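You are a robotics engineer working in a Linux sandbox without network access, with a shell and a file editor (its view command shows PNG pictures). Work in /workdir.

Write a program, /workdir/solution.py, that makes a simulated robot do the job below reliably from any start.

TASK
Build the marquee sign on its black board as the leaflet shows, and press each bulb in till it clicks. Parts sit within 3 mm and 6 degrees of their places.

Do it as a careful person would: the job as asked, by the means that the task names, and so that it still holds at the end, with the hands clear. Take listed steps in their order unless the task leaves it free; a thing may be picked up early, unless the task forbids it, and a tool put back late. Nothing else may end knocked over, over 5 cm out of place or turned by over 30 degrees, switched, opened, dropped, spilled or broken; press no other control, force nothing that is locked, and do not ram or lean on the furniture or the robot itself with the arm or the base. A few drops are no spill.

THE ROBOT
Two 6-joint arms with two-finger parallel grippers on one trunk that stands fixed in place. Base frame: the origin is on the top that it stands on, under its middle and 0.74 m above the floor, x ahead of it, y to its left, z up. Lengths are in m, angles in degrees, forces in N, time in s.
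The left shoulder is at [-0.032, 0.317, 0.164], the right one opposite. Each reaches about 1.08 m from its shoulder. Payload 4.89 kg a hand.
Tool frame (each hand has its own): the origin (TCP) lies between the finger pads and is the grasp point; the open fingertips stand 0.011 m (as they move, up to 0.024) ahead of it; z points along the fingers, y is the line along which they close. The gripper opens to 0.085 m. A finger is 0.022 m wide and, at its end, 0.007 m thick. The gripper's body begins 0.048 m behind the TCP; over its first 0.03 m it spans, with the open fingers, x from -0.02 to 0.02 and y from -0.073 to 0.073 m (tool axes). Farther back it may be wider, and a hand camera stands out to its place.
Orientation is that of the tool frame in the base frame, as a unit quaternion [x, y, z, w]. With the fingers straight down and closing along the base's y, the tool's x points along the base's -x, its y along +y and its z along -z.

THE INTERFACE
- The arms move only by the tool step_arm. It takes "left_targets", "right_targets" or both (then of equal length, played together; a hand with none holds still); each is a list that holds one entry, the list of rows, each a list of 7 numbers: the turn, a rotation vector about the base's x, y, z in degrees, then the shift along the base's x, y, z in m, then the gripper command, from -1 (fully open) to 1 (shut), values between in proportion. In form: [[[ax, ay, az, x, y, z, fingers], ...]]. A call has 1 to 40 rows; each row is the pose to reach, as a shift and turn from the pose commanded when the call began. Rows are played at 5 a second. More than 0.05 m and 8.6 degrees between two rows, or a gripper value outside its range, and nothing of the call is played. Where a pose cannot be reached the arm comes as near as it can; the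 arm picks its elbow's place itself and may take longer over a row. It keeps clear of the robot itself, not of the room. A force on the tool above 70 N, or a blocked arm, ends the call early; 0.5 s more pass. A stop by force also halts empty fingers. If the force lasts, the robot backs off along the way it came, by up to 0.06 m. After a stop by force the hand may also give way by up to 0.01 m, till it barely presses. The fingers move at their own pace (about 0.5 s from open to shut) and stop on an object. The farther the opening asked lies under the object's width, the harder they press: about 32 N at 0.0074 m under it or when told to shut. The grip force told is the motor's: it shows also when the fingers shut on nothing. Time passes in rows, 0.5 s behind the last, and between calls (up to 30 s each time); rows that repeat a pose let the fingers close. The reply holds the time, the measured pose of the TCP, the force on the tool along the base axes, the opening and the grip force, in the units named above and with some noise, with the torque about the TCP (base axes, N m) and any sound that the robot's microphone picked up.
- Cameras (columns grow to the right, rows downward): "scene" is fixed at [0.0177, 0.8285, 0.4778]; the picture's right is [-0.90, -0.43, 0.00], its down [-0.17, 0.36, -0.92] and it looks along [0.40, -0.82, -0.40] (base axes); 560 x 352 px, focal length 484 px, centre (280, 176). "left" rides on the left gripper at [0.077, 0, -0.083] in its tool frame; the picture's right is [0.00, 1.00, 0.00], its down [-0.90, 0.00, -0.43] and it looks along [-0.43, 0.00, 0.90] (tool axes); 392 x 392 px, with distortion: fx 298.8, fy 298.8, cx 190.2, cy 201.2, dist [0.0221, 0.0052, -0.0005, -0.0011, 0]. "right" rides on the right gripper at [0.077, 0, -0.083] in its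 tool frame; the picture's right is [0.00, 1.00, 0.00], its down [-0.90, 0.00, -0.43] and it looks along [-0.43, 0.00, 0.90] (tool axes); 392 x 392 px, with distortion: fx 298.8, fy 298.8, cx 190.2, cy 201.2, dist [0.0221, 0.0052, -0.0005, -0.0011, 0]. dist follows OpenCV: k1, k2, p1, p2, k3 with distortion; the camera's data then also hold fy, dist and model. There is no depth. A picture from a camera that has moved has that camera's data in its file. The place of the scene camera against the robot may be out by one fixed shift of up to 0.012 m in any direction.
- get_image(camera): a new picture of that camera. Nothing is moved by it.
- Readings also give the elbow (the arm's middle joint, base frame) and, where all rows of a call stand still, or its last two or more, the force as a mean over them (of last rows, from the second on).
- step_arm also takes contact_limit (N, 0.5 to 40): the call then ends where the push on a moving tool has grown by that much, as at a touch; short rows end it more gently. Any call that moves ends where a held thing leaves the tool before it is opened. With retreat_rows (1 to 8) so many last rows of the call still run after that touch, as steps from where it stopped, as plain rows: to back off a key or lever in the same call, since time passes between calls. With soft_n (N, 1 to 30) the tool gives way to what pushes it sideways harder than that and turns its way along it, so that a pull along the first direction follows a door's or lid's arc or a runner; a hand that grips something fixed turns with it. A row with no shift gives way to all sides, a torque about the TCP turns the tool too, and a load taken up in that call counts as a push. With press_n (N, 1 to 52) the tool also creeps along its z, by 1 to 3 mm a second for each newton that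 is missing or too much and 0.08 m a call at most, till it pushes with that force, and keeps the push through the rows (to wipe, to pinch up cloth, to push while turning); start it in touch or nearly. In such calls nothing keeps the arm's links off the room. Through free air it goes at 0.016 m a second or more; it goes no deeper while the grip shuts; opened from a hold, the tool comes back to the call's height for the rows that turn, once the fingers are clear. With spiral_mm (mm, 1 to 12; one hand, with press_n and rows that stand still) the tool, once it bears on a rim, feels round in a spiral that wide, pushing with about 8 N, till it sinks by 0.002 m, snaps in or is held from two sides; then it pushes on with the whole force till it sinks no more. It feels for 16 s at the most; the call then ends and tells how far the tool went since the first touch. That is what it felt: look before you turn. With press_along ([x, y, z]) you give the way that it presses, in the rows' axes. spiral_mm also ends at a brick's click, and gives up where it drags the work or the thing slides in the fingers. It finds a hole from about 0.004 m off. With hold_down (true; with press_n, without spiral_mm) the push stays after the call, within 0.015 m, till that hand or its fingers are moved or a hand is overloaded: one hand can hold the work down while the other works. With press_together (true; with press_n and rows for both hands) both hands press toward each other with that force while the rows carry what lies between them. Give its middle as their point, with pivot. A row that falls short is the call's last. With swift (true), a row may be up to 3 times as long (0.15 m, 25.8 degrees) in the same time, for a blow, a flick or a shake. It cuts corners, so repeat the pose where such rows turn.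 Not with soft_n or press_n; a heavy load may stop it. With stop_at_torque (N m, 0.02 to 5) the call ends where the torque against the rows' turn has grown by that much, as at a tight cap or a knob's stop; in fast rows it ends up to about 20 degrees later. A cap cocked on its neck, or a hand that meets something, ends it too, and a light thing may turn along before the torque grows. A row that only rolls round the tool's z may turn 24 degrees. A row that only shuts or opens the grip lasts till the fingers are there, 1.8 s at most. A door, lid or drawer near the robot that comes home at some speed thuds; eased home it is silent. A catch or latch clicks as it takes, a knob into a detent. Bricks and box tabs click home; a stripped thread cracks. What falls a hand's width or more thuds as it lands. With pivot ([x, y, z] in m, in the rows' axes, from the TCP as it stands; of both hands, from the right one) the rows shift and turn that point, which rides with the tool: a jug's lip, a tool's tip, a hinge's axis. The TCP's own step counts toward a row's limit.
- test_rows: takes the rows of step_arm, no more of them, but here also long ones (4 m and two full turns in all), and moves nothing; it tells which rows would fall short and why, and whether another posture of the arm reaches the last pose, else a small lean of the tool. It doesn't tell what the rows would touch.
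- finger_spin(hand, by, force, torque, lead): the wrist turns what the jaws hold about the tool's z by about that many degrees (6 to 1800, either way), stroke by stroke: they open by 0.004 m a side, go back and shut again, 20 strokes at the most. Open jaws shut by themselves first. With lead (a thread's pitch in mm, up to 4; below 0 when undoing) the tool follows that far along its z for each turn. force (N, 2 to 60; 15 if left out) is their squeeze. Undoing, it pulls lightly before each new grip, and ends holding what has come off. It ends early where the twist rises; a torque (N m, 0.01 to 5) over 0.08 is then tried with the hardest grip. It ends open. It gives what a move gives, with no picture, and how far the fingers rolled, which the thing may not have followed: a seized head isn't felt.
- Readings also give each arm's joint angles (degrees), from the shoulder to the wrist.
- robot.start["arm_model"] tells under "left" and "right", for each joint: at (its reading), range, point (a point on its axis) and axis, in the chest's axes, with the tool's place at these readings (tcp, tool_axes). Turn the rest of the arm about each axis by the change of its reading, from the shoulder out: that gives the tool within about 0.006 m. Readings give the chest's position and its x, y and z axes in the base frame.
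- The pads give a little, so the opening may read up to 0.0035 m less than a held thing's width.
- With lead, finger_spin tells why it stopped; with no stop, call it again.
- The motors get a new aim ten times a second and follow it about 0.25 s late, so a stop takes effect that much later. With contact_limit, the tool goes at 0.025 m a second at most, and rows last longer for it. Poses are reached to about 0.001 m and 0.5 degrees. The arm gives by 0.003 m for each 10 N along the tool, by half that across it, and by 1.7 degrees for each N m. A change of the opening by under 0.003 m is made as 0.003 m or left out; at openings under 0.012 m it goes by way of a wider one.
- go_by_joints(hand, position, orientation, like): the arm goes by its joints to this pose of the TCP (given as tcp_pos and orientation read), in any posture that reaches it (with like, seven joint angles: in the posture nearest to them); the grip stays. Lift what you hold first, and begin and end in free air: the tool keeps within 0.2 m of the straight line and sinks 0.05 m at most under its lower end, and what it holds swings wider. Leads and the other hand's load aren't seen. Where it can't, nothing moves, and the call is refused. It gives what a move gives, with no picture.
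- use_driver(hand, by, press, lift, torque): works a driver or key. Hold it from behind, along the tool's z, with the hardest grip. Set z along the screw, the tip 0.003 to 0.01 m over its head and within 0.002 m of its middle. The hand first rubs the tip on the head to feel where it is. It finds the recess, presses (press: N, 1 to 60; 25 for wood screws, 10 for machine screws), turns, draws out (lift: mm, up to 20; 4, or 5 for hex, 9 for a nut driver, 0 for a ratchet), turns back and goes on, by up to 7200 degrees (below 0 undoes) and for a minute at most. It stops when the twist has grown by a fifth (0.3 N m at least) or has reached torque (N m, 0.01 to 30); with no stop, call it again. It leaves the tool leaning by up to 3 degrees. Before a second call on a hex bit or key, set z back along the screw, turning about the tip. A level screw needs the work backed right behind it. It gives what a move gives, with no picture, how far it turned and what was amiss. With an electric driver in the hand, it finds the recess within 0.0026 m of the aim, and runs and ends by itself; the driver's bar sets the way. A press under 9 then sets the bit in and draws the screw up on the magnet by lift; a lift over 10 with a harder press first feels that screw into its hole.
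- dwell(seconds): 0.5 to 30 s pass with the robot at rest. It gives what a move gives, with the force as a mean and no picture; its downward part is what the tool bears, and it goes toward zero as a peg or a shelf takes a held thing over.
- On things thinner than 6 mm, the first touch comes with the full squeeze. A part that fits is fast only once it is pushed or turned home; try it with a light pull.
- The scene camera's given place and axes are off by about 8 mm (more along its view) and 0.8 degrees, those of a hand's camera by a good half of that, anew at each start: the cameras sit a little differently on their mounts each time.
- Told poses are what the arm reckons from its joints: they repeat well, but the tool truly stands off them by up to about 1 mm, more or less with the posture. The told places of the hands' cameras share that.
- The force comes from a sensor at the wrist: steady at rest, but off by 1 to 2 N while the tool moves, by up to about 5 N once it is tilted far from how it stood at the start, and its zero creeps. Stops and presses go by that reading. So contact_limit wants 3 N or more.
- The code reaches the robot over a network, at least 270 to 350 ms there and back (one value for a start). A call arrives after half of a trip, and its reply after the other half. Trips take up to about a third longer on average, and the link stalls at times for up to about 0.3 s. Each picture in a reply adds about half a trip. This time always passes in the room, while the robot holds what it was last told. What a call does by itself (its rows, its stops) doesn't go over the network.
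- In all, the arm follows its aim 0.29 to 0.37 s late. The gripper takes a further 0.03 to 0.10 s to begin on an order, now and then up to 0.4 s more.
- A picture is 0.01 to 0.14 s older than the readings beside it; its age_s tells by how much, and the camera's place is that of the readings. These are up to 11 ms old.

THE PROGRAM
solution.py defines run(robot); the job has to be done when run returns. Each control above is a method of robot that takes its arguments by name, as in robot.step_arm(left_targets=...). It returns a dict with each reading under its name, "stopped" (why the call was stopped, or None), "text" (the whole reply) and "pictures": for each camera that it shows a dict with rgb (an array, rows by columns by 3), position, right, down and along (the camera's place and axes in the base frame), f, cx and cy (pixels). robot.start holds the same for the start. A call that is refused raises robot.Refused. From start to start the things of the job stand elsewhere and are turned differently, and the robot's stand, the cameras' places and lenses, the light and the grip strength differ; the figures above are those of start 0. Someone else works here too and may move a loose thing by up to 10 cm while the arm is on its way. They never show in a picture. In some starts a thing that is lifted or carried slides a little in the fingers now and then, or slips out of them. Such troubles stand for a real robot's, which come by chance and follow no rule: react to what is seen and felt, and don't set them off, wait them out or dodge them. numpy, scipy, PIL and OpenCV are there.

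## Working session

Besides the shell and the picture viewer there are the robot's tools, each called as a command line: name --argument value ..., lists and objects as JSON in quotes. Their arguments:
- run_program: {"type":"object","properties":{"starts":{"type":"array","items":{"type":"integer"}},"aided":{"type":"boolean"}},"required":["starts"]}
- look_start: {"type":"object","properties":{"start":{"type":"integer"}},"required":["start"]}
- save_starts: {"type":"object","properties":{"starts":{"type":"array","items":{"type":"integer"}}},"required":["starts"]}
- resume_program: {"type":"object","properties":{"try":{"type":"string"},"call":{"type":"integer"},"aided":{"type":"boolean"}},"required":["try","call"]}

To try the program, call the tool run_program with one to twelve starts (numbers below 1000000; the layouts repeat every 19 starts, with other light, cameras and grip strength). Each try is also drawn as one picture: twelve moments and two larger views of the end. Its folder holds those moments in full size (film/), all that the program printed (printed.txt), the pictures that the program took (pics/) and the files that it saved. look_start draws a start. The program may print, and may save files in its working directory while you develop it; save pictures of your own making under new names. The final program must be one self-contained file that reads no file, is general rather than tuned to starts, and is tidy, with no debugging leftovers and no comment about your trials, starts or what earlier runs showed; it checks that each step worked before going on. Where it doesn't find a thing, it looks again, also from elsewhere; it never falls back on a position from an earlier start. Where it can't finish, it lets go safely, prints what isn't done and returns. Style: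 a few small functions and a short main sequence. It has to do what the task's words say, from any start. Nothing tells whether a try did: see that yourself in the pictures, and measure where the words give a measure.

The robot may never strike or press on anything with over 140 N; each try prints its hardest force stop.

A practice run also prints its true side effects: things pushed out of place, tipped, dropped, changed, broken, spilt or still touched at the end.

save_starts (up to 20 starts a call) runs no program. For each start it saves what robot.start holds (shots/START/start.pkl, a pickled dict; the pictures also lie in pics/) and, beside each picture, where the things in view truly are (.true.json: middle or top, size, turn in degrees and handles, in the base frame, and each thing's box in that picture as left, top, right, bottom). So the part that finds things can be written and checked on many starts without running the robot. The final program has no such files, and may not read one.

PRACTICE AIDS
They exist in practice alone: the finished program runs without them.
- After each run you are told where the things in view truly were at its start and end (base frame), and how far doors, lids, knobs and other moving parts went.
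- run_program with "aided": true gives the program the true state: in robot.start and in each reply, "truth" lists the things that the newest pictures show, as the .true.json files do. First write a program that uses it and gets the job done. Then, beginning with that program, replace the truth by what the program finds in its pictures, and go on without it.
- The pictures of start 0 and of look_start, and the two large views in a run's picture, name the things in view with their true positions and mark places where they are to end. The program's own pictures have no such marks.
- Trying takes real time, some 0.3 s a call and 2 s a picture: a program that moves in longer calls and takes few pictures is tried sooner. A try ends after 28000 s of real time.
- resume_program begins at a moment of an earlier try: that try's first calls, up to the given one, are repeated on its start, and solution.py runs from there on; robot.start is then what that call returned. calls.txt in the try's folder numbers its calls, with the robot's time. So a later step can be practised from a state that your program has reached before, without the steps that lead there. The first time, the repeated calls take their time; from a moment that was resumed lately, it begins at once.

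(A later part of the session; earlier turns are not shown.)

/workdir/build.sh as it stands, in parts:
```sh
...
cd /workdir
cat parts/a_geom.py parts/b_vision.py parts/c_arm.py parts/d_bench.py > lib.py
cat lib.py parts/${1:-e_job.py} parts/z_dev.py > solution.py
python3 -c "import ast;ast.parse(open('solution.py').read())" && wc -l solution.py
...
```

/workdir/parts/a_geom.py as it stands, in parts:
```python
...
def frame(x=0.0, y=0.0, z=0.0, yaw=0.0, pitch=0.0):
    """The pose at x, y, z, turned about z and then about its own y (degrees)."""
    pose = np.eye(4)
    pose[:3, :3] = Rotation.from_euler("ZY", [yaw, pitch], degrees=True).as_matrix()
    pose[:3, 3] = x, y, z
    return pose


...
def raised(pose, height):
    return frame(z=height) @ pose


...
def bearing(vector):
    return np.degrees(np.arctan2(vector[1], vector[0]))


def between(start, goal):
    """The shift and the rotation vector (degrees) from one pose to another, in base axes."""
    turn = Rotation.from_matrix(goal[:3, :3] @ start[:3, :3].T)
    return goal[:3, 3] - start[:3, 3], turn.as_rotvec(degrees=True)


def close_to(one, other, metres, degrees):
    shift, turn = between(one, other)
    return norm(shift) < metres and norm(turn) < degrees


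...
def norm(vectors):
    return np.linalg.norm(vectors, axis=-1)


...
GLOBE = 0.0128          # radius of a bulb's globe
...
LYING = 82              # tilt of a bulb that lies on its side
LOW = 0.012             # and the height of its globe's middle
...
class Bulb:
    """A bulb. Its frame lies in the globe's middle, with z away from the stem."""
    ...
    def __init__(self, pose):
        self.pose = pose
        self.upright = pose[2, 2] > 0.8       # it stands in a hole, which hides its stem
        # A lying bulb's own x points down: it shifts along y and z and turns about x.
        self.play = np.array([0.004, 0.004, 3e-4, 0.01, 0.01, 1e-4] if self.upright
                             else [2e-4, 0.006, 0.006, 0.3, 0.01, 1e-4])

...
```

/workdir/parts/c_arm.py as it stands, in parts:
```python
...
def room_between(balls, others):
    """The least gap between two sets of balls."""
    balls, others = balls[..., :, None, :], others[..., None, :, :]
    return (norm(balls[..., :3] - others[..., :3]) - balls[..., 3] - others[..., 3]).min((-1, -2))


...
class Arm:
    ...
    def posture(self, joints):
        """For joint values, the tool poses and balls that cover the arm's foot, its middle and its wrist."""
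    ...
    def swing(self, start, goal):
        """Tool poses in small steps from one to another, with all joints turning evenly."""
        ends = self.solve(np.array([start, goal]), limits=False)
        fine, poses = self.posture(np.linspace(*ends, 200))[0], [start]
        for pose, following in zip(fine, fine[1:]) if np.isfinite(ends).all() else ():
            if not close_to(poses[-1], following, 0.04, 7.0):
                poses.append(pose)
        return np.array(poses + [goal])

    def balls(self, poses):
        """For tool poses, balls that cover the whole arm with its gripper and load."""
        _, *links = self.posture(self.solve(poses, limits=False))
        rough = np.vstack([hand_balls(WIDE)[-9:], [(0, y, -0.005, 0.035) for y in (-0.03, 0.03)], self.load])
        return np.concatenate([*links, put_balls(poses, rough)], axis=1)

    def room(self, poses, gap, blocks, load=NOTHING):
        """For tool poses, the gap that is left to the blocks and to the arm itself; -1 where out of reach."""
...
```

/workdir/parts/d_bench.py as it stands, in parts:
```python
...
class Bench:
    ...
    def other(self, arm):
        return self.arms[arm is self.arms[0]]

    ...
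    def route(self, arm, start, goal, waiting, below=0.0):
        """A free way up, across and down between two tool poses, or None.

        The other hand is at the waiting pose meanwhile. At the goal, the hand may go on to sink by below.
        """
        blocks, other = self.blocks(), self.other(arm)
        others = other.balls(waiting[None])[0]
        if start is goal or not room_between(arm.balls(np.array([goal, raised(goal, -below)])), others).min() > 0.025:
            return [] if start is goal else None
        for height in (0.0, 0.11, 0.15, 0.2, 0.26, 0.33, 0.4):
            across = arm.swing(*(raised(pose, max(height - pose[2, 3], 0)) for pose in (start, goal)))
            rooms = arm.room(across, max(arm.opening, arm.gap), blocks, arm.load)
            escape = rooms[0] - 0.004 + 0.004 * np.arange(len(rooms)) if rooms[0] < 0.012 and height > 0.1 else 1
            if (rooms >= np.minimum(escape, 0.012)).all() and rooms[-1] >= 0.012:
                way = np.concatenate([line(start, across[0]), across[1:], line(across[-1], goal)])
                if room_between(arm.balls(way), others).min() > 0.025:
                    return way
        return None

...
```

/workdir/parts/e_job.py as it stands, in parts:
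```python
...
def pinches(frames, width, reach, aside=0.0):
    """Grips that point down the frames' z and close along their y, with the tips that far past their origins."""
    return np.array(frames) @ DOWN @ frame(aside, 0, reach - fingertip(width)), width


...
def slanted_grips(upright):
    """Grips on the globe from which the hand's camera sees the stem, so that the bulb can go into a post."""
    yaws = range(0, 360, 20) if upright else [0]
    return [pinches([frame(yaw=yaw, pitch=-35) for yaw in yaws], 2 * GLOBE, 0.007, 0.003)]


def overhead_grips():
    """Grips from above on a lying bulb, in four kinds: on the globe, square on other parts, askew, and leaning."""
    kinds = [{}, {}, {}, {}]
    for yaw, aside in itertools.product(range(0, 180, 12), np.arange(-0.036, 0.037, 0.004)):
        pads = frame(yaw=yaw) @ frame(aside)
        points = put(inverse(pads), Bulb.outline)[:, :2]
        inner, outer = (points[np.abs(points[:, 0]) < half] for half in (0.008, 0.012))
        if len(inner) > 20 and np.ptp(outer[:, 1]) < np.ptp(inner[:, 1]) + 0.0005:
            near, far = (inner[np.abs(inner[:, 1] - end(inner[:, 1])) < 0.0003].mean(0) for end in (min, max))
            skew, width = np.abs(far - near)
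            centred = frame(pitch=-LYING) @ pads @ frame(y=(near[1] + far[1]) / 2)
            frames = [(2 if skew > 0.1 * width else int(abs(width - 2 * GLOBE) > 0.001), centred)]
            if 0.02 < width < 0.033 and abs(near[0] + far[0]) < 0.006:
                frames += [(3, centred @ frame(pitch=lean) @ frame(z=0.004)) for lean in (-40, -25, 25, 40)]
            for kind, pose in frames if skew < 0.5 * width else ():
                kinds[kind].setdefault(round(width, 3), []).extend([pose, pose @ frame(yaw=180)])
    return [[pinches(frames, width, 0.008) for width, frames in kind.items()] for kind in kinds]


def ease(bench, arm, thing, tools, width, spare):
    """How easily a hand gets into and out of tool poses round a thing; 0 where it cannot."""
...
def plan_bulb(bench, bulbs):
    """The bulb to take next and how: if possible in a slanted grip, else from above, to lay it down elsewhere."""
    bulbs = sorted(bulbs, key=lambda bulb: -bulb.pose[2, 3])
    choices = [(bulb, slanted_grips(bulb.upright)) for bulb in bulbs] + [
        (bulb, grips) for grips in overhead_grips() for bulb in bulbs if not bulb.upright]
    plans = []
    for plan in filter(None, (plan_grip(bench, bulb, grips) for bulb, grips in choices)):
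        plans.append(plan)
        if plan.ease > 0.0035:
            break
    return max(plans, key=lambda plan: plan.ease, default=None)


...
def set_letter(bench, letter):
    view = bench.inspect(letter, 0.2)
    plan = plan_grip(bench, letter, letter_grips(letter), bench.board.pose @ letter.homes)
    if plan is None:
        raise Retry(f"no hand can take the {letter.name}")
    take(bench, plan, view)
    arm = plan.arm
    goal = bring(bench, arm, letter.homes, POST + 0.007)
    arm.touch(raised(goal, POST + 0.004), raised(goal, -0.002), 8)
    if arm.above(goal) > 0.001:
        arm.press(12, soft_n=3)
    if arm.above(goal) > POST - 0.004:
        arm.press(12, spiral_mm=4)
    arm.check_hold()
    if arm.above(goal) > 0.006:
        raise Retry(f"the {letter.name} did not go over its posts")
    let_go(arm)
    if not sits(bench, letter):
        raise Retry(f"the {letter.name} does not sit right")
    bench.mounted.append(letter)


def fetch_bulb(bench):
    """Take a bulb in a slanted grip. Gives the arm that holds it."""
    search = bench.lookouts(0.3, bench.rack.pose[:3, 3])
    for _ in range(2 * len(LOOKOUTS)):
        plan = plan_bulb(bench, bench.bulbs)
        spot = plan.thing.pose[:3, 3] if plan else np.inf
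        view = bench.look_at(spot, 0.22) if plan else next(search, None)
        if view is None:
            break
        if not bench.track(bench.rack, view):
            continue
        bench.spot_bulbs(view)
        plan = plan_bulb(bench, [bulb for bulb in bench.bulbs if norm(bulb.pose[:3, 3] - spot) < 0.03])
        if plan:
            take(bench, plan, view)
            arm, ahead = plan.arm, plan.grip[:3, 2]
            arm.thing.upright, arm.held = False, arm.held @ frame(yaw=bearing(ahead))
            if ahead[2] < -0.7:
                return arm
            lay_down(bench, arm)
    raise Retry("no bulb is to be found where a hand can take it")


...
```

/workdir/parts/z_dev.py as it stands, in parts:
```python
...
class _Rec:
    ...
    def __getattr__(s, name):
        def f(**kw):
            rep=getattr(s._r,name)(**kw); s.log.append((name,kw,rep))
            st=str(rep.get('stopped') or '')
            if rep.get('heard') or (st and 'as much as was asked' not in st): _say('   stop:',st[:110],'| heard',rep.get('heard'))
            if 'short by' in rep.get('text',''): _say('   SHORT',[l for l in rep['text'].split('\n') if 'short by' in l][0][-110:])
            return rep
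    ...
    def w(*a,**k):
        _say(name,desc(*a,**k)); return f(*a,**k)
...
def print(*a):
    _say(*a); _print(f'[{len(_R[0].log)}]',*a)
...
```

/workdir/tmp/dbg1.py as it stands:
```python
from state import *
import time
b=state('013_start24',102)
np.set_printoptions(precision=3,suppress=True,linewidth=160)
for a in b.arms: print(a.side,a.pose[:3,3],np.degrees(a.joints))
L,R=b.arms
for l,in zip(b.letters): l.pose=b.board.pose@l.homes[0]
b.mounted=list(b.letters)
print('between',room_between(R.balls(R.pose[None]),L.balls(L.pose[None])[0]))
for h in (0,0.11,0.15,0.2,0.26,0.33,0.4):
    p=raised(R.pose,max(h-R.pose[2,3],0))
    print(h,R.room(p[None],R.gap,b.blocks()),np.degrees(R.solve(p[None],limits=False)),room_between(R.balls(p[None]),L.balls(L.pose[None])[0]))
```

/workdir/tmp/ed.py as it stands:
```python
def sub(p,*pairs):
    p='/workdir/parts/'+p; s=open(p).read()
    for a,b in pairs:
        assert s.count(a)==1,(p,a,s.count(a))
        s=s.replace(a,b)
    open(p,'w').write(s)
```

```bash
cd /workdir; grep -n "set_bulb\|Trouble\|push_on\|lay_down\| take bulb [lr]\|let_go" runs/013_start29/trace.txt | cut -c1-150 | awk 'NR>20' | head -90; grep -c . runs/013_start29/trace.txt; tail -30 runs/013_start29/trace.txt | cut -c1-160
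```

```text
108:[182] take bulb right ease 0.0054 w 0.0256 sp 0.012 at [ 0.3795 -0.2331  0.036 ] [-0.  0.  0.] known 7
117:[194] let_go [0.3979 0.0702 0.0553] [104.7  -0.5  -0.1] gap 0.0248
118:[196] set_bulb 6
120:[198] take bulb right ease 0.0041 w 0.0256 sp 0.012 at [ 0.5195 -0.2594  0.0122] [-120.    82.     5.8] known 6
129:[211] let_go [0.3016 0.0707 0.055 ] [-104.9   -0.3   -0.2] gap 0.0252
130:[213] set_bulb 7
132:[215] take bulb right ease 0.0051 w 0.0250 sp 0.012 at [ 0.3063 -0.3748  0.0121] [ 0.  82.  -7.5] known 5
134:[220] lay_down right
135:[222] let_go [ 0.4085 -0.2629  0.0294] [61.2 81.9  1.3] gap 0.0252
137:[226] take bulb right ease 0.0046 w 0.0256 sp 0.012 at [ 0.4064 -0.2611  0.0302] [60.  82.   0.9] known 5
146:[238] let_go [0.3491 0.038  0.0553] [90.1 -0.4 -0.3] gap 0.0252
147:[240] set_bulb 8
149:[242] take bulb right ease 0.0053 w 0.0250 sp 0.012 at [ 0.4643 -0.1142  0.0122] [60.  82.1  0. ] known 4
151:[247] lay_down right
152:[249] let_go [ 0.4093 -0.2633  0.0277] [58.9 82.2 -1.3] gap 0.0241
154:[253] take bulb right ease 0.0051 w 0.0250 sp 0.012 at [ 0.406  -0.2599  0.03  ] [ 40.   82.  -19.9] known 4
156:[258] lay_down right
157:[260] let_go [ 0.4092 -0.262   0.0286] [61.8 82.2  2.1] gap 0.0234
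159:[264] take bulb right ease 0.0052 w 0.0250 sp 0.012 at [ 0.4051 -0.2593  0.0301] [80.  82.  17.7] known 4
161:[269] lay_down right
162:[271] let_go [ 0.4094 -0.2616  0.0288] [61.6 82.   1.8] gap 0.0245
164:[275] take bulb right ease 0.0045 w 0.0256 sp 0.012 at [ 0.4086 -0.2616  0.0301] [60.  82.   2.6] known 4
173:[287] let_go [ 0.3494 -0.0062  0.0553] [89.7 -0.7 -0.2] gap 0.0252
174:[289] set_bulb 9
176:[291] take bulb right ease 0.0054 w 0.0420 sp 0.012 at [ 0.2914 -0.1284  0.0121] [-20.   82.    3.1] known 3
178:[296] lay_down right
179:[298] let_go [ 0.4097 -0.2039  0.0302] [-30.4  81.8  -0.3] gap 0.0416
181:[302] take bulb right ease 0.0053 w 0.0250 sp 0.012 at [ 0.4086 -0.2041  0.0302] [-20.   82.    9.9] known 3
183:[307] lay_down right
184:[309] let_go [ 0.4085 -0.2039  0.0286] [-26.7  81.9   3.3] gap 0.0248
186:[313] take bulb right ease 0.0052 w 0.0250 sp 0.012 at [ 0.4066 -0.2057  0.0301] [-20.  82.  15.] known 3
188:[318] lay_down right
189:[320] let_go [ 0.4092 -0.2049  0.0298] [-29.3  82.    0.8] gap 0.0252
191:[324] take bulb right ease 0.0053 w 0.0250 sp 0.012 at [ 0.409  -0.2054  0.0302] [-40.   82.   -9.6] known 3
193:[329] lay_down right
194:[331] let_go [ 0.4083 -0.2044  0.0299] [-28.8  82.    1. ] gap 0.0252
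196:[335] take bulb right ease 0.0053 w 0.0250 sp 0.012 at [ 0.4082 -0.2037  0.0302] [-40.  82. -11.] known 3
198:[340] lay_down right
199:[342] let_go [ 0.4089 -0.2042  0.0293] [-30.8  81.8  -0.6] gap 0.0252
201:[346] take bulb right ease 0.0053 w 0.0250 sp 0.012 at [ 0.4088 -0.2042  0.0302] [-40.   82.  -10.6] known 3
203:[351] lay_down right
204:[353] let_go [ 0.4089 -0.2046  0.0303] [-29.8  81.7  -0.1] gap 0.0252
206:[357] take bulb right ease 0.0053 w 0.0250 sp 0.012 at [ 0.4091 -0.2044  0.0301] [-20.   82.    9.3] known 3
208:[362] lay_down right
209:[364] let_go [ 0.4089 -0.205   0.0289] [-30.8  82.   -0.9] gap 0.0248
211:[368] take bulb right ease 0.0053 w 0.0250 sp 0.012 at [ 0.4077 -0.2073  0.0301] [-40.   82.  -10.1] known 3
213:[373] lay_down right
214:[375] let_go [ 0.4087 -0.2044  0.0303] [-28.3  81.6   1.2] gap 0.0252
216:[379] take bulb right ease 0.0053 w 0.0250 sp 0.012 at [ 0.4089 -0.2039  0.0301] [-40.   82.  -10.8] known 3
218:[384] lay_down right
219:[386] let_go [ 0.4089 -0.2045  0.0302] [-29.3  82.    0.7] gap 0.0252
221:[390] take bulb right ease 0.0053 w 0.0250 sp 0.012 at [ 0.4092 -0.2039  0.0301] [-40.  82. -10.] known 3
223:[395] lay_down right
224:[397] let_go [ 0.4089 -0.2049  0.0298] [-27.9  82.    2.4] gap 0.0252
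226:[401] take bulb right ease 0.0053 w 0.0250 sp 0.012 at [ 0.4087 -0.2044  0.0301] [-40.   82.  -10.9] known 3
228:[406] lay_down right
229:[408] let_go [ 0.4086 -0.2047  0.0293] [-28.5  81.9   1.4] gap 0.0252
231:[412] take bulb right ease 0.0053 w 0.0250 sp 0.012 at [ 0.4082 -0.2042  0.0301] [-40.   82.  -11.7] known 3
233:[417] lay_down right
234:[419] let_go [ 0.4089 -0.2042  0.0301] [-30.4  81.9  -0.2] gap 0.0252
236:[423] take bulb right ease 0.0053 w 0.0250 sp 0.012 at [ 0.4096 -0.2041  0.0302] [-20.   82.    9.5] known 3
238:[428] lay_down right
239:[430] let_go [ 0.4091 -0.2046  0.0297] [-30.8  82.2  -0.8] gap 0.0248
241:[434] take bulb right ease 0.0053 w 0.0250 sp 0.012 at [ 0.408  -0.2071  0.0301] [-40.   82.   -9.8] known 3
243:[439] lay_down right
244:[441] let_go [ 0.4081 -0.2043  0.0298] [-28.3  81.7   1.9] gap 0.0252
246:[445] take bulb right ease 0.0053 w 0.0250 sp 0.012 at [ 0.4078 -0.2044  0.0302] [-40.   82.  -10.4] known 3
248:[450] lay_down right
249:[452] let_go [ 0.4085 -0.204   0.029 ] [-29.   82.    1.2] gap 0.0252
251:[456] take bulb right ease 0.0053 w 0.0250 sp 0.012 at [ 0.4096 -0.2023  0.0302] [-40.   82.  -10.4] known 3
253:[461] lay_down right
254:[463] let_go [ 0.4085 -0.205   0.0299] [-28.8  82.1   1.2] gap 0.0252
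256:[467] take bulb right ease 0.0053 w 0.0250 sp 0.012 at [ 0.4083 -0.2041  0.0302] [-40.   82.  -10.6] known 3
258:[472] lay_down right
259:[474] let_go [ 0.409  -0.204   0.0293] [-30.3  81.8  -0.2] gap 0.0252
261:[478] take bulb right ease 0.0053 w 0.0250 sp 0.012 at [ 0.4087 -0.2039  0.0301] [-20.   82.    9.2] known 3
263:[483] lay_down right
264:[485] let_go [ 0.4082 -0.2047  0.0292] [-31.9  81.9  -1.8] gap 0.0252
266:[489] take bulb right ease 0.0054 w 0.0250 sp 0.012 at [ 0.4075 -0.2047  0.0302] [-40.   82.   -8.1] known 3
268:[494] lay_down right
269:[496] let_go [ 0.4093 -0.2041  0.0294] [-30.1  81.7  -0.2] gap 0.0252
271:[500] take bulb right ease 0.0053 w 0.0250 sp 0.012 at [ 0.41   -0.2029  0.0302] [-20.   82.    9.4] known 3
273:[505] lay_down right
274:[507] let_go [ 0.409  -0.2043  0.0295] [-28.5  81.8   1.6] gap 0.0252
276:[511] take bulb right ease 0.0053 w 0.0250 sp 0.012 at [ 0.4079 -0.206   0.0301] [-20.  82.  10.] known 3
278:[516] lay_down right
279:[518] let_go [ 0.4083 -0.2038  0.0294] [-30.6  82.3  -0.5] gap 0.0252
281:[522] take bulb right ease 0.0053 w 0.0250 sp 0.012 at [ 0.407  -0.2059  0.0302] [-40.   82.   -9.7] known 3
283:[527] lay_down right
284:[529] let_go [ 0.4085 -0.2041  0.0294] [-28.   81.8   2.1] gap 0.0252
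988
[1958]    press 19  from 4.0 to -0.4 lateral [0.8 0.1] gap 0.0252 clicked True
[1958] let_go [ 0.3017 -0.0398  0.0549] [-164.9   -0.9    0.1] gap 0.0252
[1960] set_bulb 11
[1962]    track rack share 0.99 n 71 moved [-0.8  0.1 -0. ] [0. 0. 0.]
[1962] take bulb right ease 0.0039 w 0.0320 sp 0.012 at [ 0.4877 -0.1636  0.0121] [-120.    82.     9.8] known 1
[1964]    take bulb share 0.82 n 71 moved [-0.  -0.1 -0. ] [0.  0.  0.2]
[1967] lay_down right
[1969] let_go [ 0.4076 -0.2619  0.031 ] [149.5  81.9  -0.3] gap 0.0318
[1973]    track rack share 1.00 n 110 moved [ 0.9  0.2 -0.4] [-0. -0. -0.]
[1973] take bulb right ease 0.0053 w 0.0250 sp 0.012 at [ 0.4044 -0.2653  0.0301] [160.   82.    7.9] known 1
[1975]    take bulb share 0.68 n 71 moved [-0.1 -0.3 -0.2] [0.2 0.2 0.4]
[1978] lay_down right
[1980] let_go [ 0.4087 -0.2625  0.0301] [149.7  82.   -0.3] gap 0.0248
[1984]    track rack share 1.00 n 109 moved [ 0.1 -0.1 -0.3] [-0. -0.  0.]
[1984] take bulb right ease 0.0053 w 0.0250 sp 0.012 at [ 0.4093 -0.2621  0.0301] [140.   82.   -9.2] known 1
[1986]    take bulb share 0.72 n 70 moved [-0.1  0.   0. ] [0.1 0.1 0. ]
[1989] lay_down right
[1991] let_go [ 0.4093 -0.2623  0.0284] [151.7  82.    1.6] gap 0.0241
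[1995]    track rack share 1.00 n 109 moved [-0.   0.4 -0.4] [-0.  -0.  -0.1]
[1995] take bulb right ease 0.0045 w 0.0256 sp 0.012 at [ 0.4102 -0.2586  0.0302] [140.   82.   -4.6] known 1
[1997]    take bulb share 0.89 n 73 moved [-0.4 -0.3 -0.1] [0.1 0.  0.2]
[2002]    bring bulb share 0.91 n 56 moved [-0.   0.3 -1.8] [-1. -0.  0.]
[2002]    bring board share 0.78 n 88 moved [-0.2  0.1 -0.2] [ 0.1  0.  -0.1]
[2004]    bring bulb share 0.79 n 57 moved [ 0.1 -0.3  0.2] [ 0.4 -0.   0. ]
[2004]    bring board share 0.71 n 78 moved [-0.5 -0.3 -0.2] [ 0.  -0.1 -0.1]
[2006]    press 12  from 7.9 to 4.8 lateral [ 0.7 -0.2] gap 0.0252 clicked False
[2007]    stop:  | heard snap
[2007]    press 19  from 4.8 to 0.3 lateral [ 0.9 -0.1] gap 0.0252 clicked True
[2007] let_go [ 0.3495 -0.0736  0.0553] [179.9  -0.8  -0.2] gap 0.0252
[2009] The sign is built.
```

```bash
cd /workdir/tmp; cat > e1.py <<'E'
from ed import sub
sub('d_bench.py',
('''        blocks, other = self.blocks(), self.other(arm)
        others = other.balls(waiting[None])[0]
        if start is goal or not room_between(arm.balls(np.array([goal, raised(goal, -below)])), others).min() > 0.025:
            return [] if start is goal else None
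''','''        if start is goal:
            return []
        blocks, others = self.blocks(), self.other(arm).balls(waiting[None])[0]

        def apart(*poses):
            return room_between(arm.balls(np.array(poses)), others).min()

        if not apart(goal, raised(goal, -below), raised(goal, -below) @ frame(z=-0.04)) > 0.035:
            return None
'''),
('''                if room_between(arm.balls(way), others).min() > 0.025:
''','''                if apart(*way) > min(0.025, apart(start) - 0.003):
'''))
sub('c_arm.py',
('''        fine, poses = self.posture(np.linspace(*ends, 200))[0], [start]
        for pose, following in zip(fine, fine[1:]) if np.isfinite(ends).all() else ():
            if not close_to(poses[-1], following, 0.04, 7.0):
                poses.append(pose)
        return np.array(poses + [goal])
''','''        if not np.isfinite(ends).all():
            return np.array([start, goal])
        fine = self.posture(np.linspace(*ends, 400))[0]
        changes = np.diff(fine[:, :3], axis=0)
        steps = np.maximum(norm(changes[..., 3]) / 0.038, np.degrees(norm(norm(changes[..., :3])) / 2 ** 0.5) / 6.5)
        return np.array([start, *fine[1:][np.diff(np.cumsum(steps) // 1, prepend=0) > 0], goal])
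'''))
sub('a_geom.py',
('''        self.pose = pose
        self.upright = pose[2, 2] > 0.8       # it stands in a hole, which hides its stem
''','''        self.upright = pose[2, 2] > 0.8       # it stands in a hole, which hides its stem
        self.pose = pose if self.upright else frame(*pose[:3, 3], bearing(pose[:2, 2]), LYING)
'''))
sub('e_job.py',
('''    yaws = range(0, 360, 20) if upright else [0]
    return [pinches([frame(yaw=yaw, pitch=-35) for yaw in yaws], 2 * GLOBE, 0.007, 0.003)]
''','''    yaws = range(0, 360, 20) if upright else [0]
    return [pinches([frame(yaw=yaw, pitch=-35) for yaw in yaws], 2 * GLOBE, 0.0066, 0.0034)]
'''),
('''        plans.append(plan)
        if plan.ease > 0.0035:
            break
''','''        plans.append(plan)
        if plan.ease > (0.0025 if slanted(plan) else 0.0035):
            return plan
'''),
('''def overhead_grips():''','''def slanted(plan):
    return plan.grip[2, 2] < -0.7


def overhead_grips():'''),
('''            arm, ahead = plan.arm, plan.grip[:3, 2]
            arm.thing.upright, arm.held = False, arm.held @ frame(yaw=bearing(ahead))
            if ahead[2] < -0.7:
''','''            arm = plan.arm
            arm.thing.upright, arm.held = False, arm.held @ frame(yaw=bearing(plan.grip[:2, 2]))
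            if slanted(plan):
'''))
sub('z_dev.py',('''        def f(**kw):
''','''        def f(**kw):
            if len(s.log)>750: raise RuntimeError('dev cap')
'''))
E
python3 e1.py; cd ..; ./build.sh; cd tmp; cat >> dbg1.py <<'E'
t=time.time(); p=plan_bulb(b,b.bulbs[1:]); print(p and (p.ease,p.arm.side,p.thing.pose[:3,3]),time.time()-t)
for i in range(200):
    rng=np.random.default_rng(i)
    j=np.radians(rng.uniform((-160,-20,40,40,-50,-165),(160,40,130,130,50,165),(2,6)))
    P=R.posture(j)[0]; w=R.swing(*P)
    m=np.max([[norm(x) for x in between(a,c)] for a,c in zip(w,w[1:])],0)
    if m[0]>0.046 or m[1]>8: print(i,m,len(w))
bl=Bulb(frame(0.4,-0.5,LOW,30,LYING)); (g,w),=slanted_grips(False)
print(R.room(bl.pose@g,w,b.blocks()),ease(b,R,bl,bl.pose@g,w,0.012))
E
python3 dbg1.py | tail -8; grep -n "Bulb(" ../parts/*.py
```

```text
1308 solution.py
0.2 [0.042] [[ 55.157   7.811 114.604  77.104 -33.218  67.828]] [0.059]
0.26 [0.042] [[ 55.157   3.756 109.243  77.104 -33.218  67.828]] [0.045]
0.33 [0.042] [[ 55.157   0.781 101.597  77.104 -33.218  67.828]] [0.068]
0.4 [0.042] [[ 55.157  -0.413  92.469  77.104 -33.218  67.828]] [0.117]
(np.float64(0.005342958493956363), 'right', array([ 0.264, -0.175,  0.036])) 0.32784056663513184
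126 [0.047 3.584] 96
147 [0.046 3.146] 102
[0.002] [0.004]
../parts/b_vision.py:179:        bulb = Bulb(rack @ frame(x, y, COLLAR))
../parts/b_vision.py:184:                bulbs.append(Bulb(pose))
../parts/b_vision.py:198:    bulbs = [Bulb(frame(*collar, yaw, LYING) @ frame(z=0.015)) for yaw in range(0, 360, 20)]
../parts/b_vision.py:202:    return share * min(count / 50, 1), Bulb(pose)
../parts/e_job.py:179:        bench.bulbs[bench.bulbs.index(thing)] = Bulb(thing.pose)
```

run_program --starts '[100,101,102,103,104,105]' --aided true

```text
start 100: the program ran to its end; ended at 622 s after 241 calls; force stops 0; side effects: none; picture: runs/014_start100/film.png
truly, at the start (base frame, m): marquee board middle [0.269, 0.092, 0.019], turned 164.0 degrees; marquee letter middle [0.396, 0.324, 0.021], turned -89.0 degrees; marquee letter middle [0.242, 0.322, 0.021], turned -89.0 degrees; marquee letter middle [0.442, 0.511, 0.018], turned -119.0 degrees; globe bulb middle [0.264, -0.176, 0.027], turned -90.0 degrees; globe bulb middle [0.211, -0.146, 0.011], turned 126.0 degrees; globe bulb middle [0.264, -0.292, 0.027], turned -90.0 degrees; globe bulb middle [0.259, -0.119, 0.011], turned -174.0 degrees; globe bulb middle [0.322, -0.234, 0.027], turned -90.0 degrees; globe bulb middle [0.322, -0.292, 0.027], turned -90.0 degrees; globe bulb middle [0.488, -0.182, 0.011], turned -11.0 degrees; globe bulb middle [0.483, -0.272, 0.011], turned 170.0 degrees; globe bulb middle [0.38, -0.292, 0.027], turned -90.0 degrees; globe bulb middle [0.464, -0.08, 0.011], turned 1.0 degrees; globe bulb middle [0.368, -0.124, 0.011], turned 87.0 degrees; globe bulb middle [0.496, -0.305, 0.011], turned -21.0 degrees
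truly, at the end (base frame, m): marquee board middle [0.269, 0.092, 0.019], turned 164.0 degrees; marquee letter middle [0.375, 0.061, 0.026], turned 164.0 degrees; marquee letter middle [0.269, 0.092, 0.026], turned 164.0 degrees; marquee letter middle [0.163, 0.123, 0.026], turned 164.0 degrees; globe bulb middle [0.394, 0.008, 0.051], turned -73.0 degrees; globe bulb middle [0.343, -0.205, 0.029], turned -56.0 degrees; globe bulb middle [0.274, -0.109, 0.011], turned -24.0 degrees; globe bulb middle [0.402, -0.208, 0.029], turned -53.0 degrees; globe bulb middle [0.488, -0.182, 0.011], turned -11.0 degrees; globe bulb middle [0.483, -0.272, 0.011], turned 170.0 degrees; globe bulb middle [0.294, -0.27, 0.029], turned 6.0 degrees; globe bulb middle [0.464, -0.08, 0.011], turned 1.0 degrees; globe bulb middle [0.368, -0.124, 0.011], turned 87.0 degrees; globe bulb middle [0.496, -0.305, 0.011], turned -21.0 degrees; marquee parts board middle [0.317, 0.386, 0.006], turned -89.0 degrees; marquee fittings board middle [0.35, -0.234, 0.009], turned -90.0 degrees
[105] Trouble: the bulb did not click.
[119] Trouble: the hand met something over the board.
[138] Trouble: the hand met something over the board.
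[158] Trouble: the hand met something over the board.
[177] Trouble: the hand met something over the board.
[196] Trouble: the hand met something over the board.
[215] Trouble: the hand met something over the board.
[234] Trouble: the hand met something over the board.
[234] Not done, as one step failed again and again: 0 letters and 12 bulbs are left.
cpu 59 calls 241 pics 67

start 101: the program ran to its end; ended at 279 s after 107 calls; force stops 0; side effects: none; picture: runs/014_start101/film.png
truly, at the start (base frame, m): marquee board middle [0.3, 0.044, 0.019], turned 167.0 degrees; marquee letter middle [0.399, 0.342, 0.021], turned 94.0 degrees; marquee letter middle [0.422, 0.5, 0.021], turned -84.0 degrees; globe bulb middle [0.228, -0.115, 0.011], turned 92.0 degrees; globe bulb middle [0.288, -0.117, 0.011], turned 45.0 degrees; globe bulb middle [0.264, -0.292, 0.027], turned -90.0 degrees; globe bulb middle [0.322, -0.176, 0.027], turned -90.0 degrees; globe bulb middle [0.322, -0.234, 0.027], turned -90.0 degrees; globe bulb middle [0.21, -0.35, 0.011], turned 87.0 degrees; globe bulb middle [0.481, -0.286, 0.011], turned 165.0 degrees; globe bulb middle [0.438, -0.118, 0.011], turned -99.0 degrees; globe bulb middle [0.349, -0.364, 0.011], turned 142.0 degrees; globe bulb middle [0.534, -0.2, 0.011], turned -53.0 degrees; globe bulb middle [0.347, -0.122, 0.011], turned 58.0 degrees; globe bulb middle [0.483, -0.328, 0.011], turned 13.0 degrees; marquee leaflet middle [0.606, 0.096, 0.133], turned -91.0 degrees
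truly, at the end (base frame, m): marquee board middle [0.3, 0.044, 0.019], turned 167.0 degrees; marquee letter middle [0.221, 0.434, 0.021], turned -160.0 degrees; marquee letter middle [0.422, 0.5, 0.021], turned -84.0 degrees; globe bulb middle [0.288, -0.117, 0.011], turned 45.0 degrees; globe bulb middle [0.264, -0.292, 0.027], turned -90.0 degrees; globe bulb middle [0.322, -0.176, 0.027], turned -90.0 degrees; globe bulb middle [0.322, -0.234, 0.027], turned -90.0 degrees; globe bulb middle [0.21, -0.35, 0.011], turned 87.0 degrees; globe bulb middle [0.481, -0.286, 0.011], turned 165.0 degrees; globe bulb middle [0.438, -0.118, 0.011], turned -99.0 degrees; globe bulb middle [0.349, -0.364, 0.011], turned 142.0 degrees; globe bulb middle [0.534, -0.2, 0.011], turned -53.0 degrees; globe bulb middle [0.347, -0.122, 0.011], turned 58.0 degrees; globe bulb middle [0.483, -0.328, 0.011], turned 13.0 degrees; marquee parts board middle [0.305, 0.406, 0.006], turned -78.0 degrees; marquee fittings board middle [0.351, -0.234, 0.009], turned -90.0 degrees
[30] Trouble: the orange letter is no longer where it was.
[56] Trouble: no hand can take the purple letter.
[63] Trouble: no hand can take the purple letter.
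[72] Trouble: there is no free way.
[81] Trouble: there is no free way.
[87] Trouble: no hand can take the purple letter.
[93] Trouble: no hand can take the purple letter.
[99] Trouble: no hand can take the purple letter.
[105] Trouble: no hand can take the purple letter.
[105] Not done, as one step failed again and again: 2 letters and 12 bulbs are left.
cpu 45 calls 107 pics 46

start 102: the program ran to its end; ended at 939 s after 363 calls; force stops 0; side effects: none; picture: runs/014_start102/film.png
truly, at the start (base frame, m): marquee board middle [0.277, 0.043, 0.019], turned -5.0 degrees; marquee letter middle [0.421, 0.295, 0.021], turned -92.0 degrees; marquee letter middle [0.227, 0.298, 0.021], turned -116.0 degrees; marquee letter middle [0.372, 0.443, 0.021], turned 112.0 degrees; globe bulb middle [0.596, -0.27, 0.011], turned 17.0 degrees; globe bulb middle [0.264, -0.284, 0.027], turned -90.0 degrees; globe bulb middle [0.264, -0.342, 0.027], turned -90.0 degrees; globe bulb middle [0.214, -0.191, 0.011], turned 130.0 degrees; globe bulb middle [0.322, -0.342, 0.027], turned -90.0 degrees; globe bulb middle [0.484, -0.219, 0.011], turned -179.0 degrees; globe bulb middle [0.415, -0.131, 0.011], turned -47.0 degrees; globe bulb middle [0.316, -0.431, 0.011], turned 92.0 degrees; globe bulb middle [0.475, -0.154, 0.011], turned 118.0 degrees; globe bulb middle [0.438, -0.284, 0.027], turned -90.0 degrees; globe bulb middle [0.438, -0.342, 0.027], turned -90.0 degrees; marquee leaflet middle [0.62, 0.0, 0.133], turned -89.0 degrees
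truly, at the end (base frame, m): marquee board middle [0.277, 0.043, 0.019], turned -5.0 degrees; marquee letter middle [0.168, 0.054, 0.026], turned -6.0 degrees; marquee letter middle [0.277, 0.043, 0.026], turned 174.0 degrees; marquee letter middle [0.387, 0.033, 0.026], turned -6.0 degrees; globe bulb middle [0.198, 0.024, 0.046], turned -81.0 degrees; globe bulb middle [0.139, 0.104, 0.046], turned -45.0 degrees; globe bulb middle [0.13, 0.01, 0.046], turned 140.0 degrees; globe bulb middle [0.391, 0.081, 0.046], turned 63.0 degrees; globe bulb middle [0.42, 0.029, 0.046], turned 179.0 degrees; globe bulb middle [0.31, 0.04, 0.046], turned -98.0 degrees; globe bulb middle [0.353, 0.036, 0.047], turned 87.0 degrees; marquee parts board middle [0.346, 0.361, 0.006], turned -92.0 degrees; marquee fittings board middle [0.35, -0.284, 0.009], turned -90.0 degrees
[70] Trouble: the green letter is no longer where it was.
[361] The sign is built.
cpu 78 calls 363 pics 97

start 103: the program ran to its end; ended at 818 s after 320 calls; force stops 0; side effects: none; picture: runs/014_start103/film.png
truly, at the start (base frame, m): marquee board middle [0.35, 0.07, 0.019], turned -90.0 degrees; marquee letter middle [0.414, 0.336, 0.021], turned -88.0 degrees; marquee letter middle [0.26, 0.331, 0.021], turned -88.0 degrees; marquee letter middle [0.361, 0.516, 0.021], turned 72.0 degrees; globe bulb middle [0.49, -0.106, 0.011], turned -123.0 degrees; globe bulb middle [0.264, -0.234, 0.027], turned -90.0 degrees; globe bulb middle [0.264, -0.292, 0.027], turned -90.0 degrees; globe bulb middle [0.439, -0.175, 0.027], turned -103.0 degrees; globe bulb middle [0.322, -0.234, 0.027], turned -90.0 degrees; globe bulb middle [0.218, -0.103, 0.011], turned 174.0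 degrees; globe bulb middle [0.492, -0.244, 0.011], turned -153.0 degrees; globe bulb middle [0.38, -0.292, 0.027], turned -90.0 degrees; globe bulb middle [0.372, -0.123, 0.011], turned 78.0 degrees; globe bulb middle [0.438, -0.234, 0.027], turned -90.0 degrees; globe bulb middle [0.438, -0.292, 0.027], turned -90.0 degrees; marquee leaflet middle [0.618, 0.042, 0.133], turned -92.0 degrees
truly, at the end (base frame, m): marquee board middle [0.35, 0.07, 0.019], turned -90.0 degrees; marquee letter middle [0.35, 0.181, 0.026], turned -90.0 degrees; marquee letter middle [0.35, 0.07, 0.026], turned 90.0 degrees; marquee letter middle [0.35, -0.04, 0.026], turned 90.0 degrees; globe bulb middle [0.35, -0.006, 0.046], turned 166.0 degrees; globe bulb middle [0.397, 0.214, 0.046], turned -19.0 degrees; globe bulb middle [0.377, 0.147, 0.046], turned -76.0 degrees; globe bulb middle [0.399, 0.07, 0.046], turned -87.0 degrees; globe bulb middle [0.323, 0.147, 0.046], turned -39.0 degrees; globe bulb middle [0.35, 0.037, 0.046], turned -180.0 degrees; globe bulb middle [0.35, -0.074, 0.046], turned -180.0 degrees; globe bulb middle [0.302, -0.04, 0.046], turned 180.0 degrees; globe bulb middle [0.303, 0.214, 0.046], turned -4.0 degrees; globe bulb middle [0.399, -0.04, 0.046], turned 26.0 degrees; globe bulb middle [0.35, 0.104, 0.046], turned -76.0 degrees; globe bulb middle [0.302, 0.07, 0.046], turned -70.0 degrees
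[318] The sign is built.
cpu 52 calls 320 pics 82

start 104: the program ran to its end; ended at 1162 s after 435 calls; force stops 0; side effects: none; picture: runs/014_start104/film.png
truly, at the start (base frame, m): marquee board middle [0.27, 0.131, 0.019], turned 13.0 degrees; marquee letter middle [0.406, 0.392, 0.021], turned -82.0 degrees; marquee letter middle [0.231, 0.404, 0.021], turned 142.0 degrees; marquee letter middle [0.417, 0.568, 0.021], turned -78.0 degrees; globe bulb middle [0.304, -0.066, 0.011], turned 86.0 degrees; globe bulb middle [0.264, -0.184, 0.027], turned -90.0 degrees; globe bulb middle [0.207, -0.279, 0.011], turned 53.0 degrees; globe bulb middle [0.355, -0.071, 0.011], turned 40.0 degrees; globe bulb middle [0.322, -0.184, 0.027], turned -90.0 degrees; globe bulb middle [0.475, -0.291, 0.011], turned 83.0 degrees; globe bulb middle [0.473, -0.045, 0.011], turned 23.0 degrees; globe bulb middle [0.214, -0.102, 0.011], turned 161.0 degrees; globe bulb middle [0.32, -0.287, 0.011], turned 93.0 degrees; globe bulb middle [0.438, -0.126, 0.027], turned -90.0 degrees; globe bulb middle [0.523, -0.206, 0.011], turned -20.0 degrees; globe bulb middle [0.438, -0.242, 0.027], turned -90.0 degrees
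truly, at the end (base frame, m): marquee board middle [0.247, 0.102, 0.019], turned 9.0 degrees; marquee letter middle [0.138, 0.086, 0.026], turned 8.0 degrees; marquee letter middle [0.247, 0.102, 0.026], turned -171.0 degrees; marquee letter middle [0.355, 0.118, 0.026], turned 9.0 degrees; globe bulb middle [0.322, 0.113, 0.046], turned 84.0 degrees; globe bulb middle [0.175, 0.064, 0.046], turned -65.0 degrees; globe bulb middle [0.362, 0.07, 0.046], turned 115.0 degrees; globe bulb middle [0.348, 0.166, 0.046], turned 116.0 degrees; globe bulb middle [0.098, 0.127, 0.046], turned -93.0 degrees; globe bulb middle [0.239, 0.15, 0.046], turned -174.0 degrees; globe bulb middle [0.253, 0.053, 0.047], turned 147.0 degrees; globe bulb middle [0.411, 0.162, 0.038], turned -137.0 degrees; globe bulb middle [0.28, 0.107, 0.046], turned -171.0 degrees; globe bulb middle [0.167, 0.117, 0.046], turned -64.0 degrees; globe bulb middle [0.213, 0.097, 0.046], turned -6.0 degrees; globe bulb middle [0.112, 0.034, 0.046], turned -87.0 degrees
[95] Trouble: the bulb does not show in the hand as it should.
[114] Trouble: the bulb does not show in the hand as it should.
[417] Trouble: the board is no longer where it was.
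[418] Trouble: there is no room to put the bulb.
[419] Trouble: there is no room to put the bulb.
[420] Trouble: there is no room to put the bulb.
[421] Trouble: there is no room to put the bulb.
[422] Trouble: there is no room to put the bulb.
[423] Trouble: there is no room to put the bulb.
[424] Trouble: there is no room to put the bulb.
[424] Not done, as one step failed again and again: 0 letters and 1 bulbs are left.
cpu 96 calls 435 pics 107

start 105: the program ran to its end; ended at 1748 s after 574 calls; force stops 0; side effects: none; picture: runs/014_start105/film.png
truly, at the start (base frame, m): marquee board middle [0.35, 0.07, 0.019], turned -90.0 degrees; marquee letter middle [0.406, 0.35, 0.021], turned -88.0 degrees; marquee letter middle [0.238, 0.318, 0.021], turned 91.0 degrees; marquee letter middle [0.461, 0.529, 0.018], turned 74.0 degrees; globe bulb middle [0.491, -0.16, 0.011], turned -26.0 degrees; globe bulb middle [0.284, -0.126, 0.011], turned 67.0 degrees; globe bulb middle [0.264, -0.292, 0.027], turned -90.0 degrees; globe bulb middle [0.367, -0.129, 0.011], turned -131.0 degrees; globe bulb middle [0.322, -0.234, 0.027], turned -90.0 degrees; globe bulb middle [0.298, -0.376, 0.011], turned 98.0 degrees; globe bulb middle [0.38, -0.176, 0.027], turned -90.0 degrees; globe bulb middle [0.38, -0.234, 0.027], turned -90.0 degrees; globe bulb middle [0.38, -0.292, 0.027], turned -90.0 degrees; globe bulb middle [0.461, -0.122, 0.011], turned 150.0 degrees; globe bulb middle [0.525, -0.253, 0.011], turned -35.0 degrees; globe bulb middle [0.438, -0.292, 0.027], turned -90.0 degrees
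truly, at the end (base frame, m): marquee board middle [0.35, 0.07, 0.019], turned -90.0 degrees; marquee letter middle [0.35, 0.18, 0.026], turned -90.0 degrees; marquee letter middle [0.35, 0.07, 0.026], turned 90.0 degrees; marquee letter middle [0.35, -0.04, 0.026], turned 90.0 degrees; globe bulb middle [0.491, -0.16, 0.011], turned -26.0 degrees; globe bulb middle [0.399, -0.04, 0.046], turned 61.0 degrees; globe bulb middle [0.397, 0.214, 0.046], turned -19.0 degrees; globe bulb middle [0.302, -0.04, 0.046], turned 124.0 degrees; globe bulb middle [0.377, 0.147, 0.046], turned -26.0 degrees; globe bulb middle [0.35, 0.037, 0.046], turned 179.0 degrees; globe bulb middle [0.323, 0.147, 0.046], turned -66.0 degrees; globe bulb middle [0.399, 0.07, 0.046], turned -66.0 degrees; globe bulb middle [0.303, 0.214, 0.046], turned -15.0 degrees; globe bulb middle [0.35, -0.006, 0.046], turned 180.0 degrees; globe bulb middle [0.302, 0.07, 0.046], turned -13.0 degrees; globe bulb middle [0.35, 0.104, 0.046], turned -19.0 degrees
[333] Trouble: no bulb is to be found where a hand can take it.
[368] Trouble: no bulb is to be found where a hand can take it.
[402] Trouble: no bulb is to be found where a hand can take it.
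[436] Trouble: no bulb is to be found where a hand can take it.
[472] Trouble: no bulb is to be found where a hand can take it.
[506] Trouble: no bulb is to be found where a hand can take it.
[540] Trouble: no bulb is to be found where a hand can take it.
[572] Trouble: no bulb is to be found where a hand can take it.
[572] Not done, as one step failed again and again: 0 letters and 1 bulbs are left.
cpu 420 calls 574 pics 205
```

```bash
cd /workdir; grep -A22 "set_bulb 0" runs/014_start100/trace.txt | head -24 | cut -c1-220; sed -n 96,107p runs/014_start100/calls.txt | cut -c1-200; for s in 100 101 102 103 104 105; do echo == $s; grep -h "press \(12\|19\|26\|30\)" runs/014_start$s/trace.txt | awk '{printf "%s:%s>%s%s ", $3,$5,$7,($NF=="True"?"*\n":"")}' | tr '\n' '|'; echo; done
```

```text
[83] set_bulb 0
[85]    track rack share 1.00 n 110 moved [-1.3  3.  -0.5] [ 0.  -0.   0.2]
[85] take bulb left ease 0.0054 w 0.0256 sp 0.012 at [ 0.2642 -0.175   0.036 ] [0.2 0.  0. ] known 9
[88]    take bulb share 0.98 n 63 moved [-0.1 -0.  -0.3] [-0.1  0.  -0. ]
[93]    bring bulb share 0.82 n 56 moved [-0.2  0.6 -0.1] [ 0.4  0.7 -0. ]
[93]    bring board share 0.88 n 240 moved [-0.  -1.1  0.1] [ 0.1 -0.1  0. ]
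[95]    bring bulb share 0.78 n 56 moved [ 0.7  0.9 -0.4] [0.1 0.3 0. ]
[95]    bring board share 0.85 n 168 moved [-0.  0.  0.] [ 0.1 -0.1 -0.1]
[97]    press 12  from 10.2 to 5.0 lateral [-0.5 -0.3] gap 0.0252 clicked False
[98]    press 19  from 5.0 to 4.4 lateral [-0.5 -1. ] gap 0.0252 clicked False
[99]    press 26  from 4.4 to 2.6 lateral [ 0.8 -2.4] gap 0.0248 clicked False
[99] let_go [0.3945 0.0049 0.0579] [59.1 -0.9 -0.8] gap 0.0248
[101] push_on_globe 0
[104]    press 30  from 6.1 to 4.6 lateral [ 2.5 -1.9] gap 0.0 clicked False
[105] Trouble: the bulb did not click.
[105] recover 
[107]    track board share 0.95 n 570 moved [0.3 1.1 0. ] [0.  0.  0.1]
[109]    track rack share 0.99 n 206 moved [-0.   0.1 -0.2] [ 0.   0.  -0.1]
[109] set_bulb 0
[111]    track rack share 1.00 n 92 moved [-0.2 -0.3  0.5] [0. 0. 0.]
[111] take bulb left ease 0.0053 w 0.0256 sp 0.012 at [ 0.264 -0.291  0.036] [0.1 0.  0. ] known 11
[113]    take bulb share 0.94 n 63 moved [-0.1 -0.3 -0.4] [-0.3  0.1 -0. ]
[118]    bring bulb share 0.93 n 55 moved [ 0.7  0.4 -0.4] [ 0.1  0.1 -0. ]
[118]    bring board share 0.53 n 188 moved [-0.6 -0.8 -0.2] [-0. -0. -0.]
96 259.5 s step_arm
97 262.2 s step_arm
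98 265.0 s step_arm
99 267.7 s step_arm
100 270.1 s step_arm
101 271.4 s step_arm
102 274.4 s step_arm
103 277.9 s step_arm
104 280.6 s step_arm
105 281.9 s step_arm
106 285.4 s step_arm
107 285.7 s get_image
== 100
12:10.2>5.0 19:5.0>4.4 26:4.4>2.6 30:6.1>4.6 
== 101

== 102
12:9.5>3.0 19:3.0>-1.3*| 12:10.4>4.3 19:4.3>-0.4*| 12:10.2>4.2 19:4.2>-0.5*| 12:9.4>4.6 19:4.6>-0.2*| 12:8.6>4.3 19:4.3>-0.5*| 12:10.7>3.7 19:3.7>-0.1*| 12:11.3>4.6 19:4.6>-0.1*| 12:10.7>4.7 19:4.7>-0.1*| 12:10.3>3.5 19:3.5>-0.6*| 12:9.8>4.7 19:4.7>3.7 26:3.7>-0.9*| 12:10.6>3.9 19:3.9>-0.4*| 12:11.3>4.3 19:4.3>0.1*| 
== 103
12:9.5>4.1 19:4.1>2.7 26:2.7>-1.4*| 12:8.5>3.7 19:3.7>-0.9*| 12:9.4>4.5 19:4.5>-0.3*| 12:10.1>4.9 19:4.9>-0.5*| 12:8.8>4.7 19:4.7>-0.3*| 12:11.1>4.9 19:4.9>3.5 26:3.5>-0.7*| 12:10.3>5.1 19:5.1>-0.4*| 12:9.7>4.7 19:4.7>-0.3*| 12:9.9>4.5 19:4.5>-0.5*| 12:10.3>4.1 19:4.1>-0.1*| 12:10.5>4.4 19:4.4>-0.5*| 12:9.2>4.3 19:4.3>-0.4*| 
== 104
12:11.0>10.6 12:9.3>3.2 19:3.2>-1.4*| 12:10.0>4.2 19:4.2>-0.3*| 12:9.0>4.4 19:4.4>-0.3*| 12:9.4>4.2 19:4.2>-0.4*| 12:8.6>4.4 19:4.4>0.1*| 12:8.0>4.6 19:4.6>-0.1*| 12:7.7>4.5 19:4.5>-0.1*| 12:7.4>4.8 19:4.8>0.0*| 12:7.3>3.4 19:3.4>-0.8*| 12:8.5>3.6 19:3.6>-0.8*| 12:8.0>4.3 19:4.3>-0.8*| 
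== 105
12:9.8>4.4 19:4.4>-0.3*| 12:8.5>4.5 19:4.5>-0.5*| 12:7.4>4.1 19:4.1>-0.2*| 12:9.4>4.9 19:4.9>-0.3*| 12:9.0>3.6 19:3.6>-0.6*| 12:8.9>3.9 19:3.9>-0.4*| 12:9.5>4.6 19:4.6>0.2*| 12:9.6>3.8 19:3.8>-0.4*| 12:9.2>4.1 19:4.1>-0.2*| 12:9.8>4.1 19:4.1>0.1*| 12:11.0>3.8 19:3.8>0.0*| 
```

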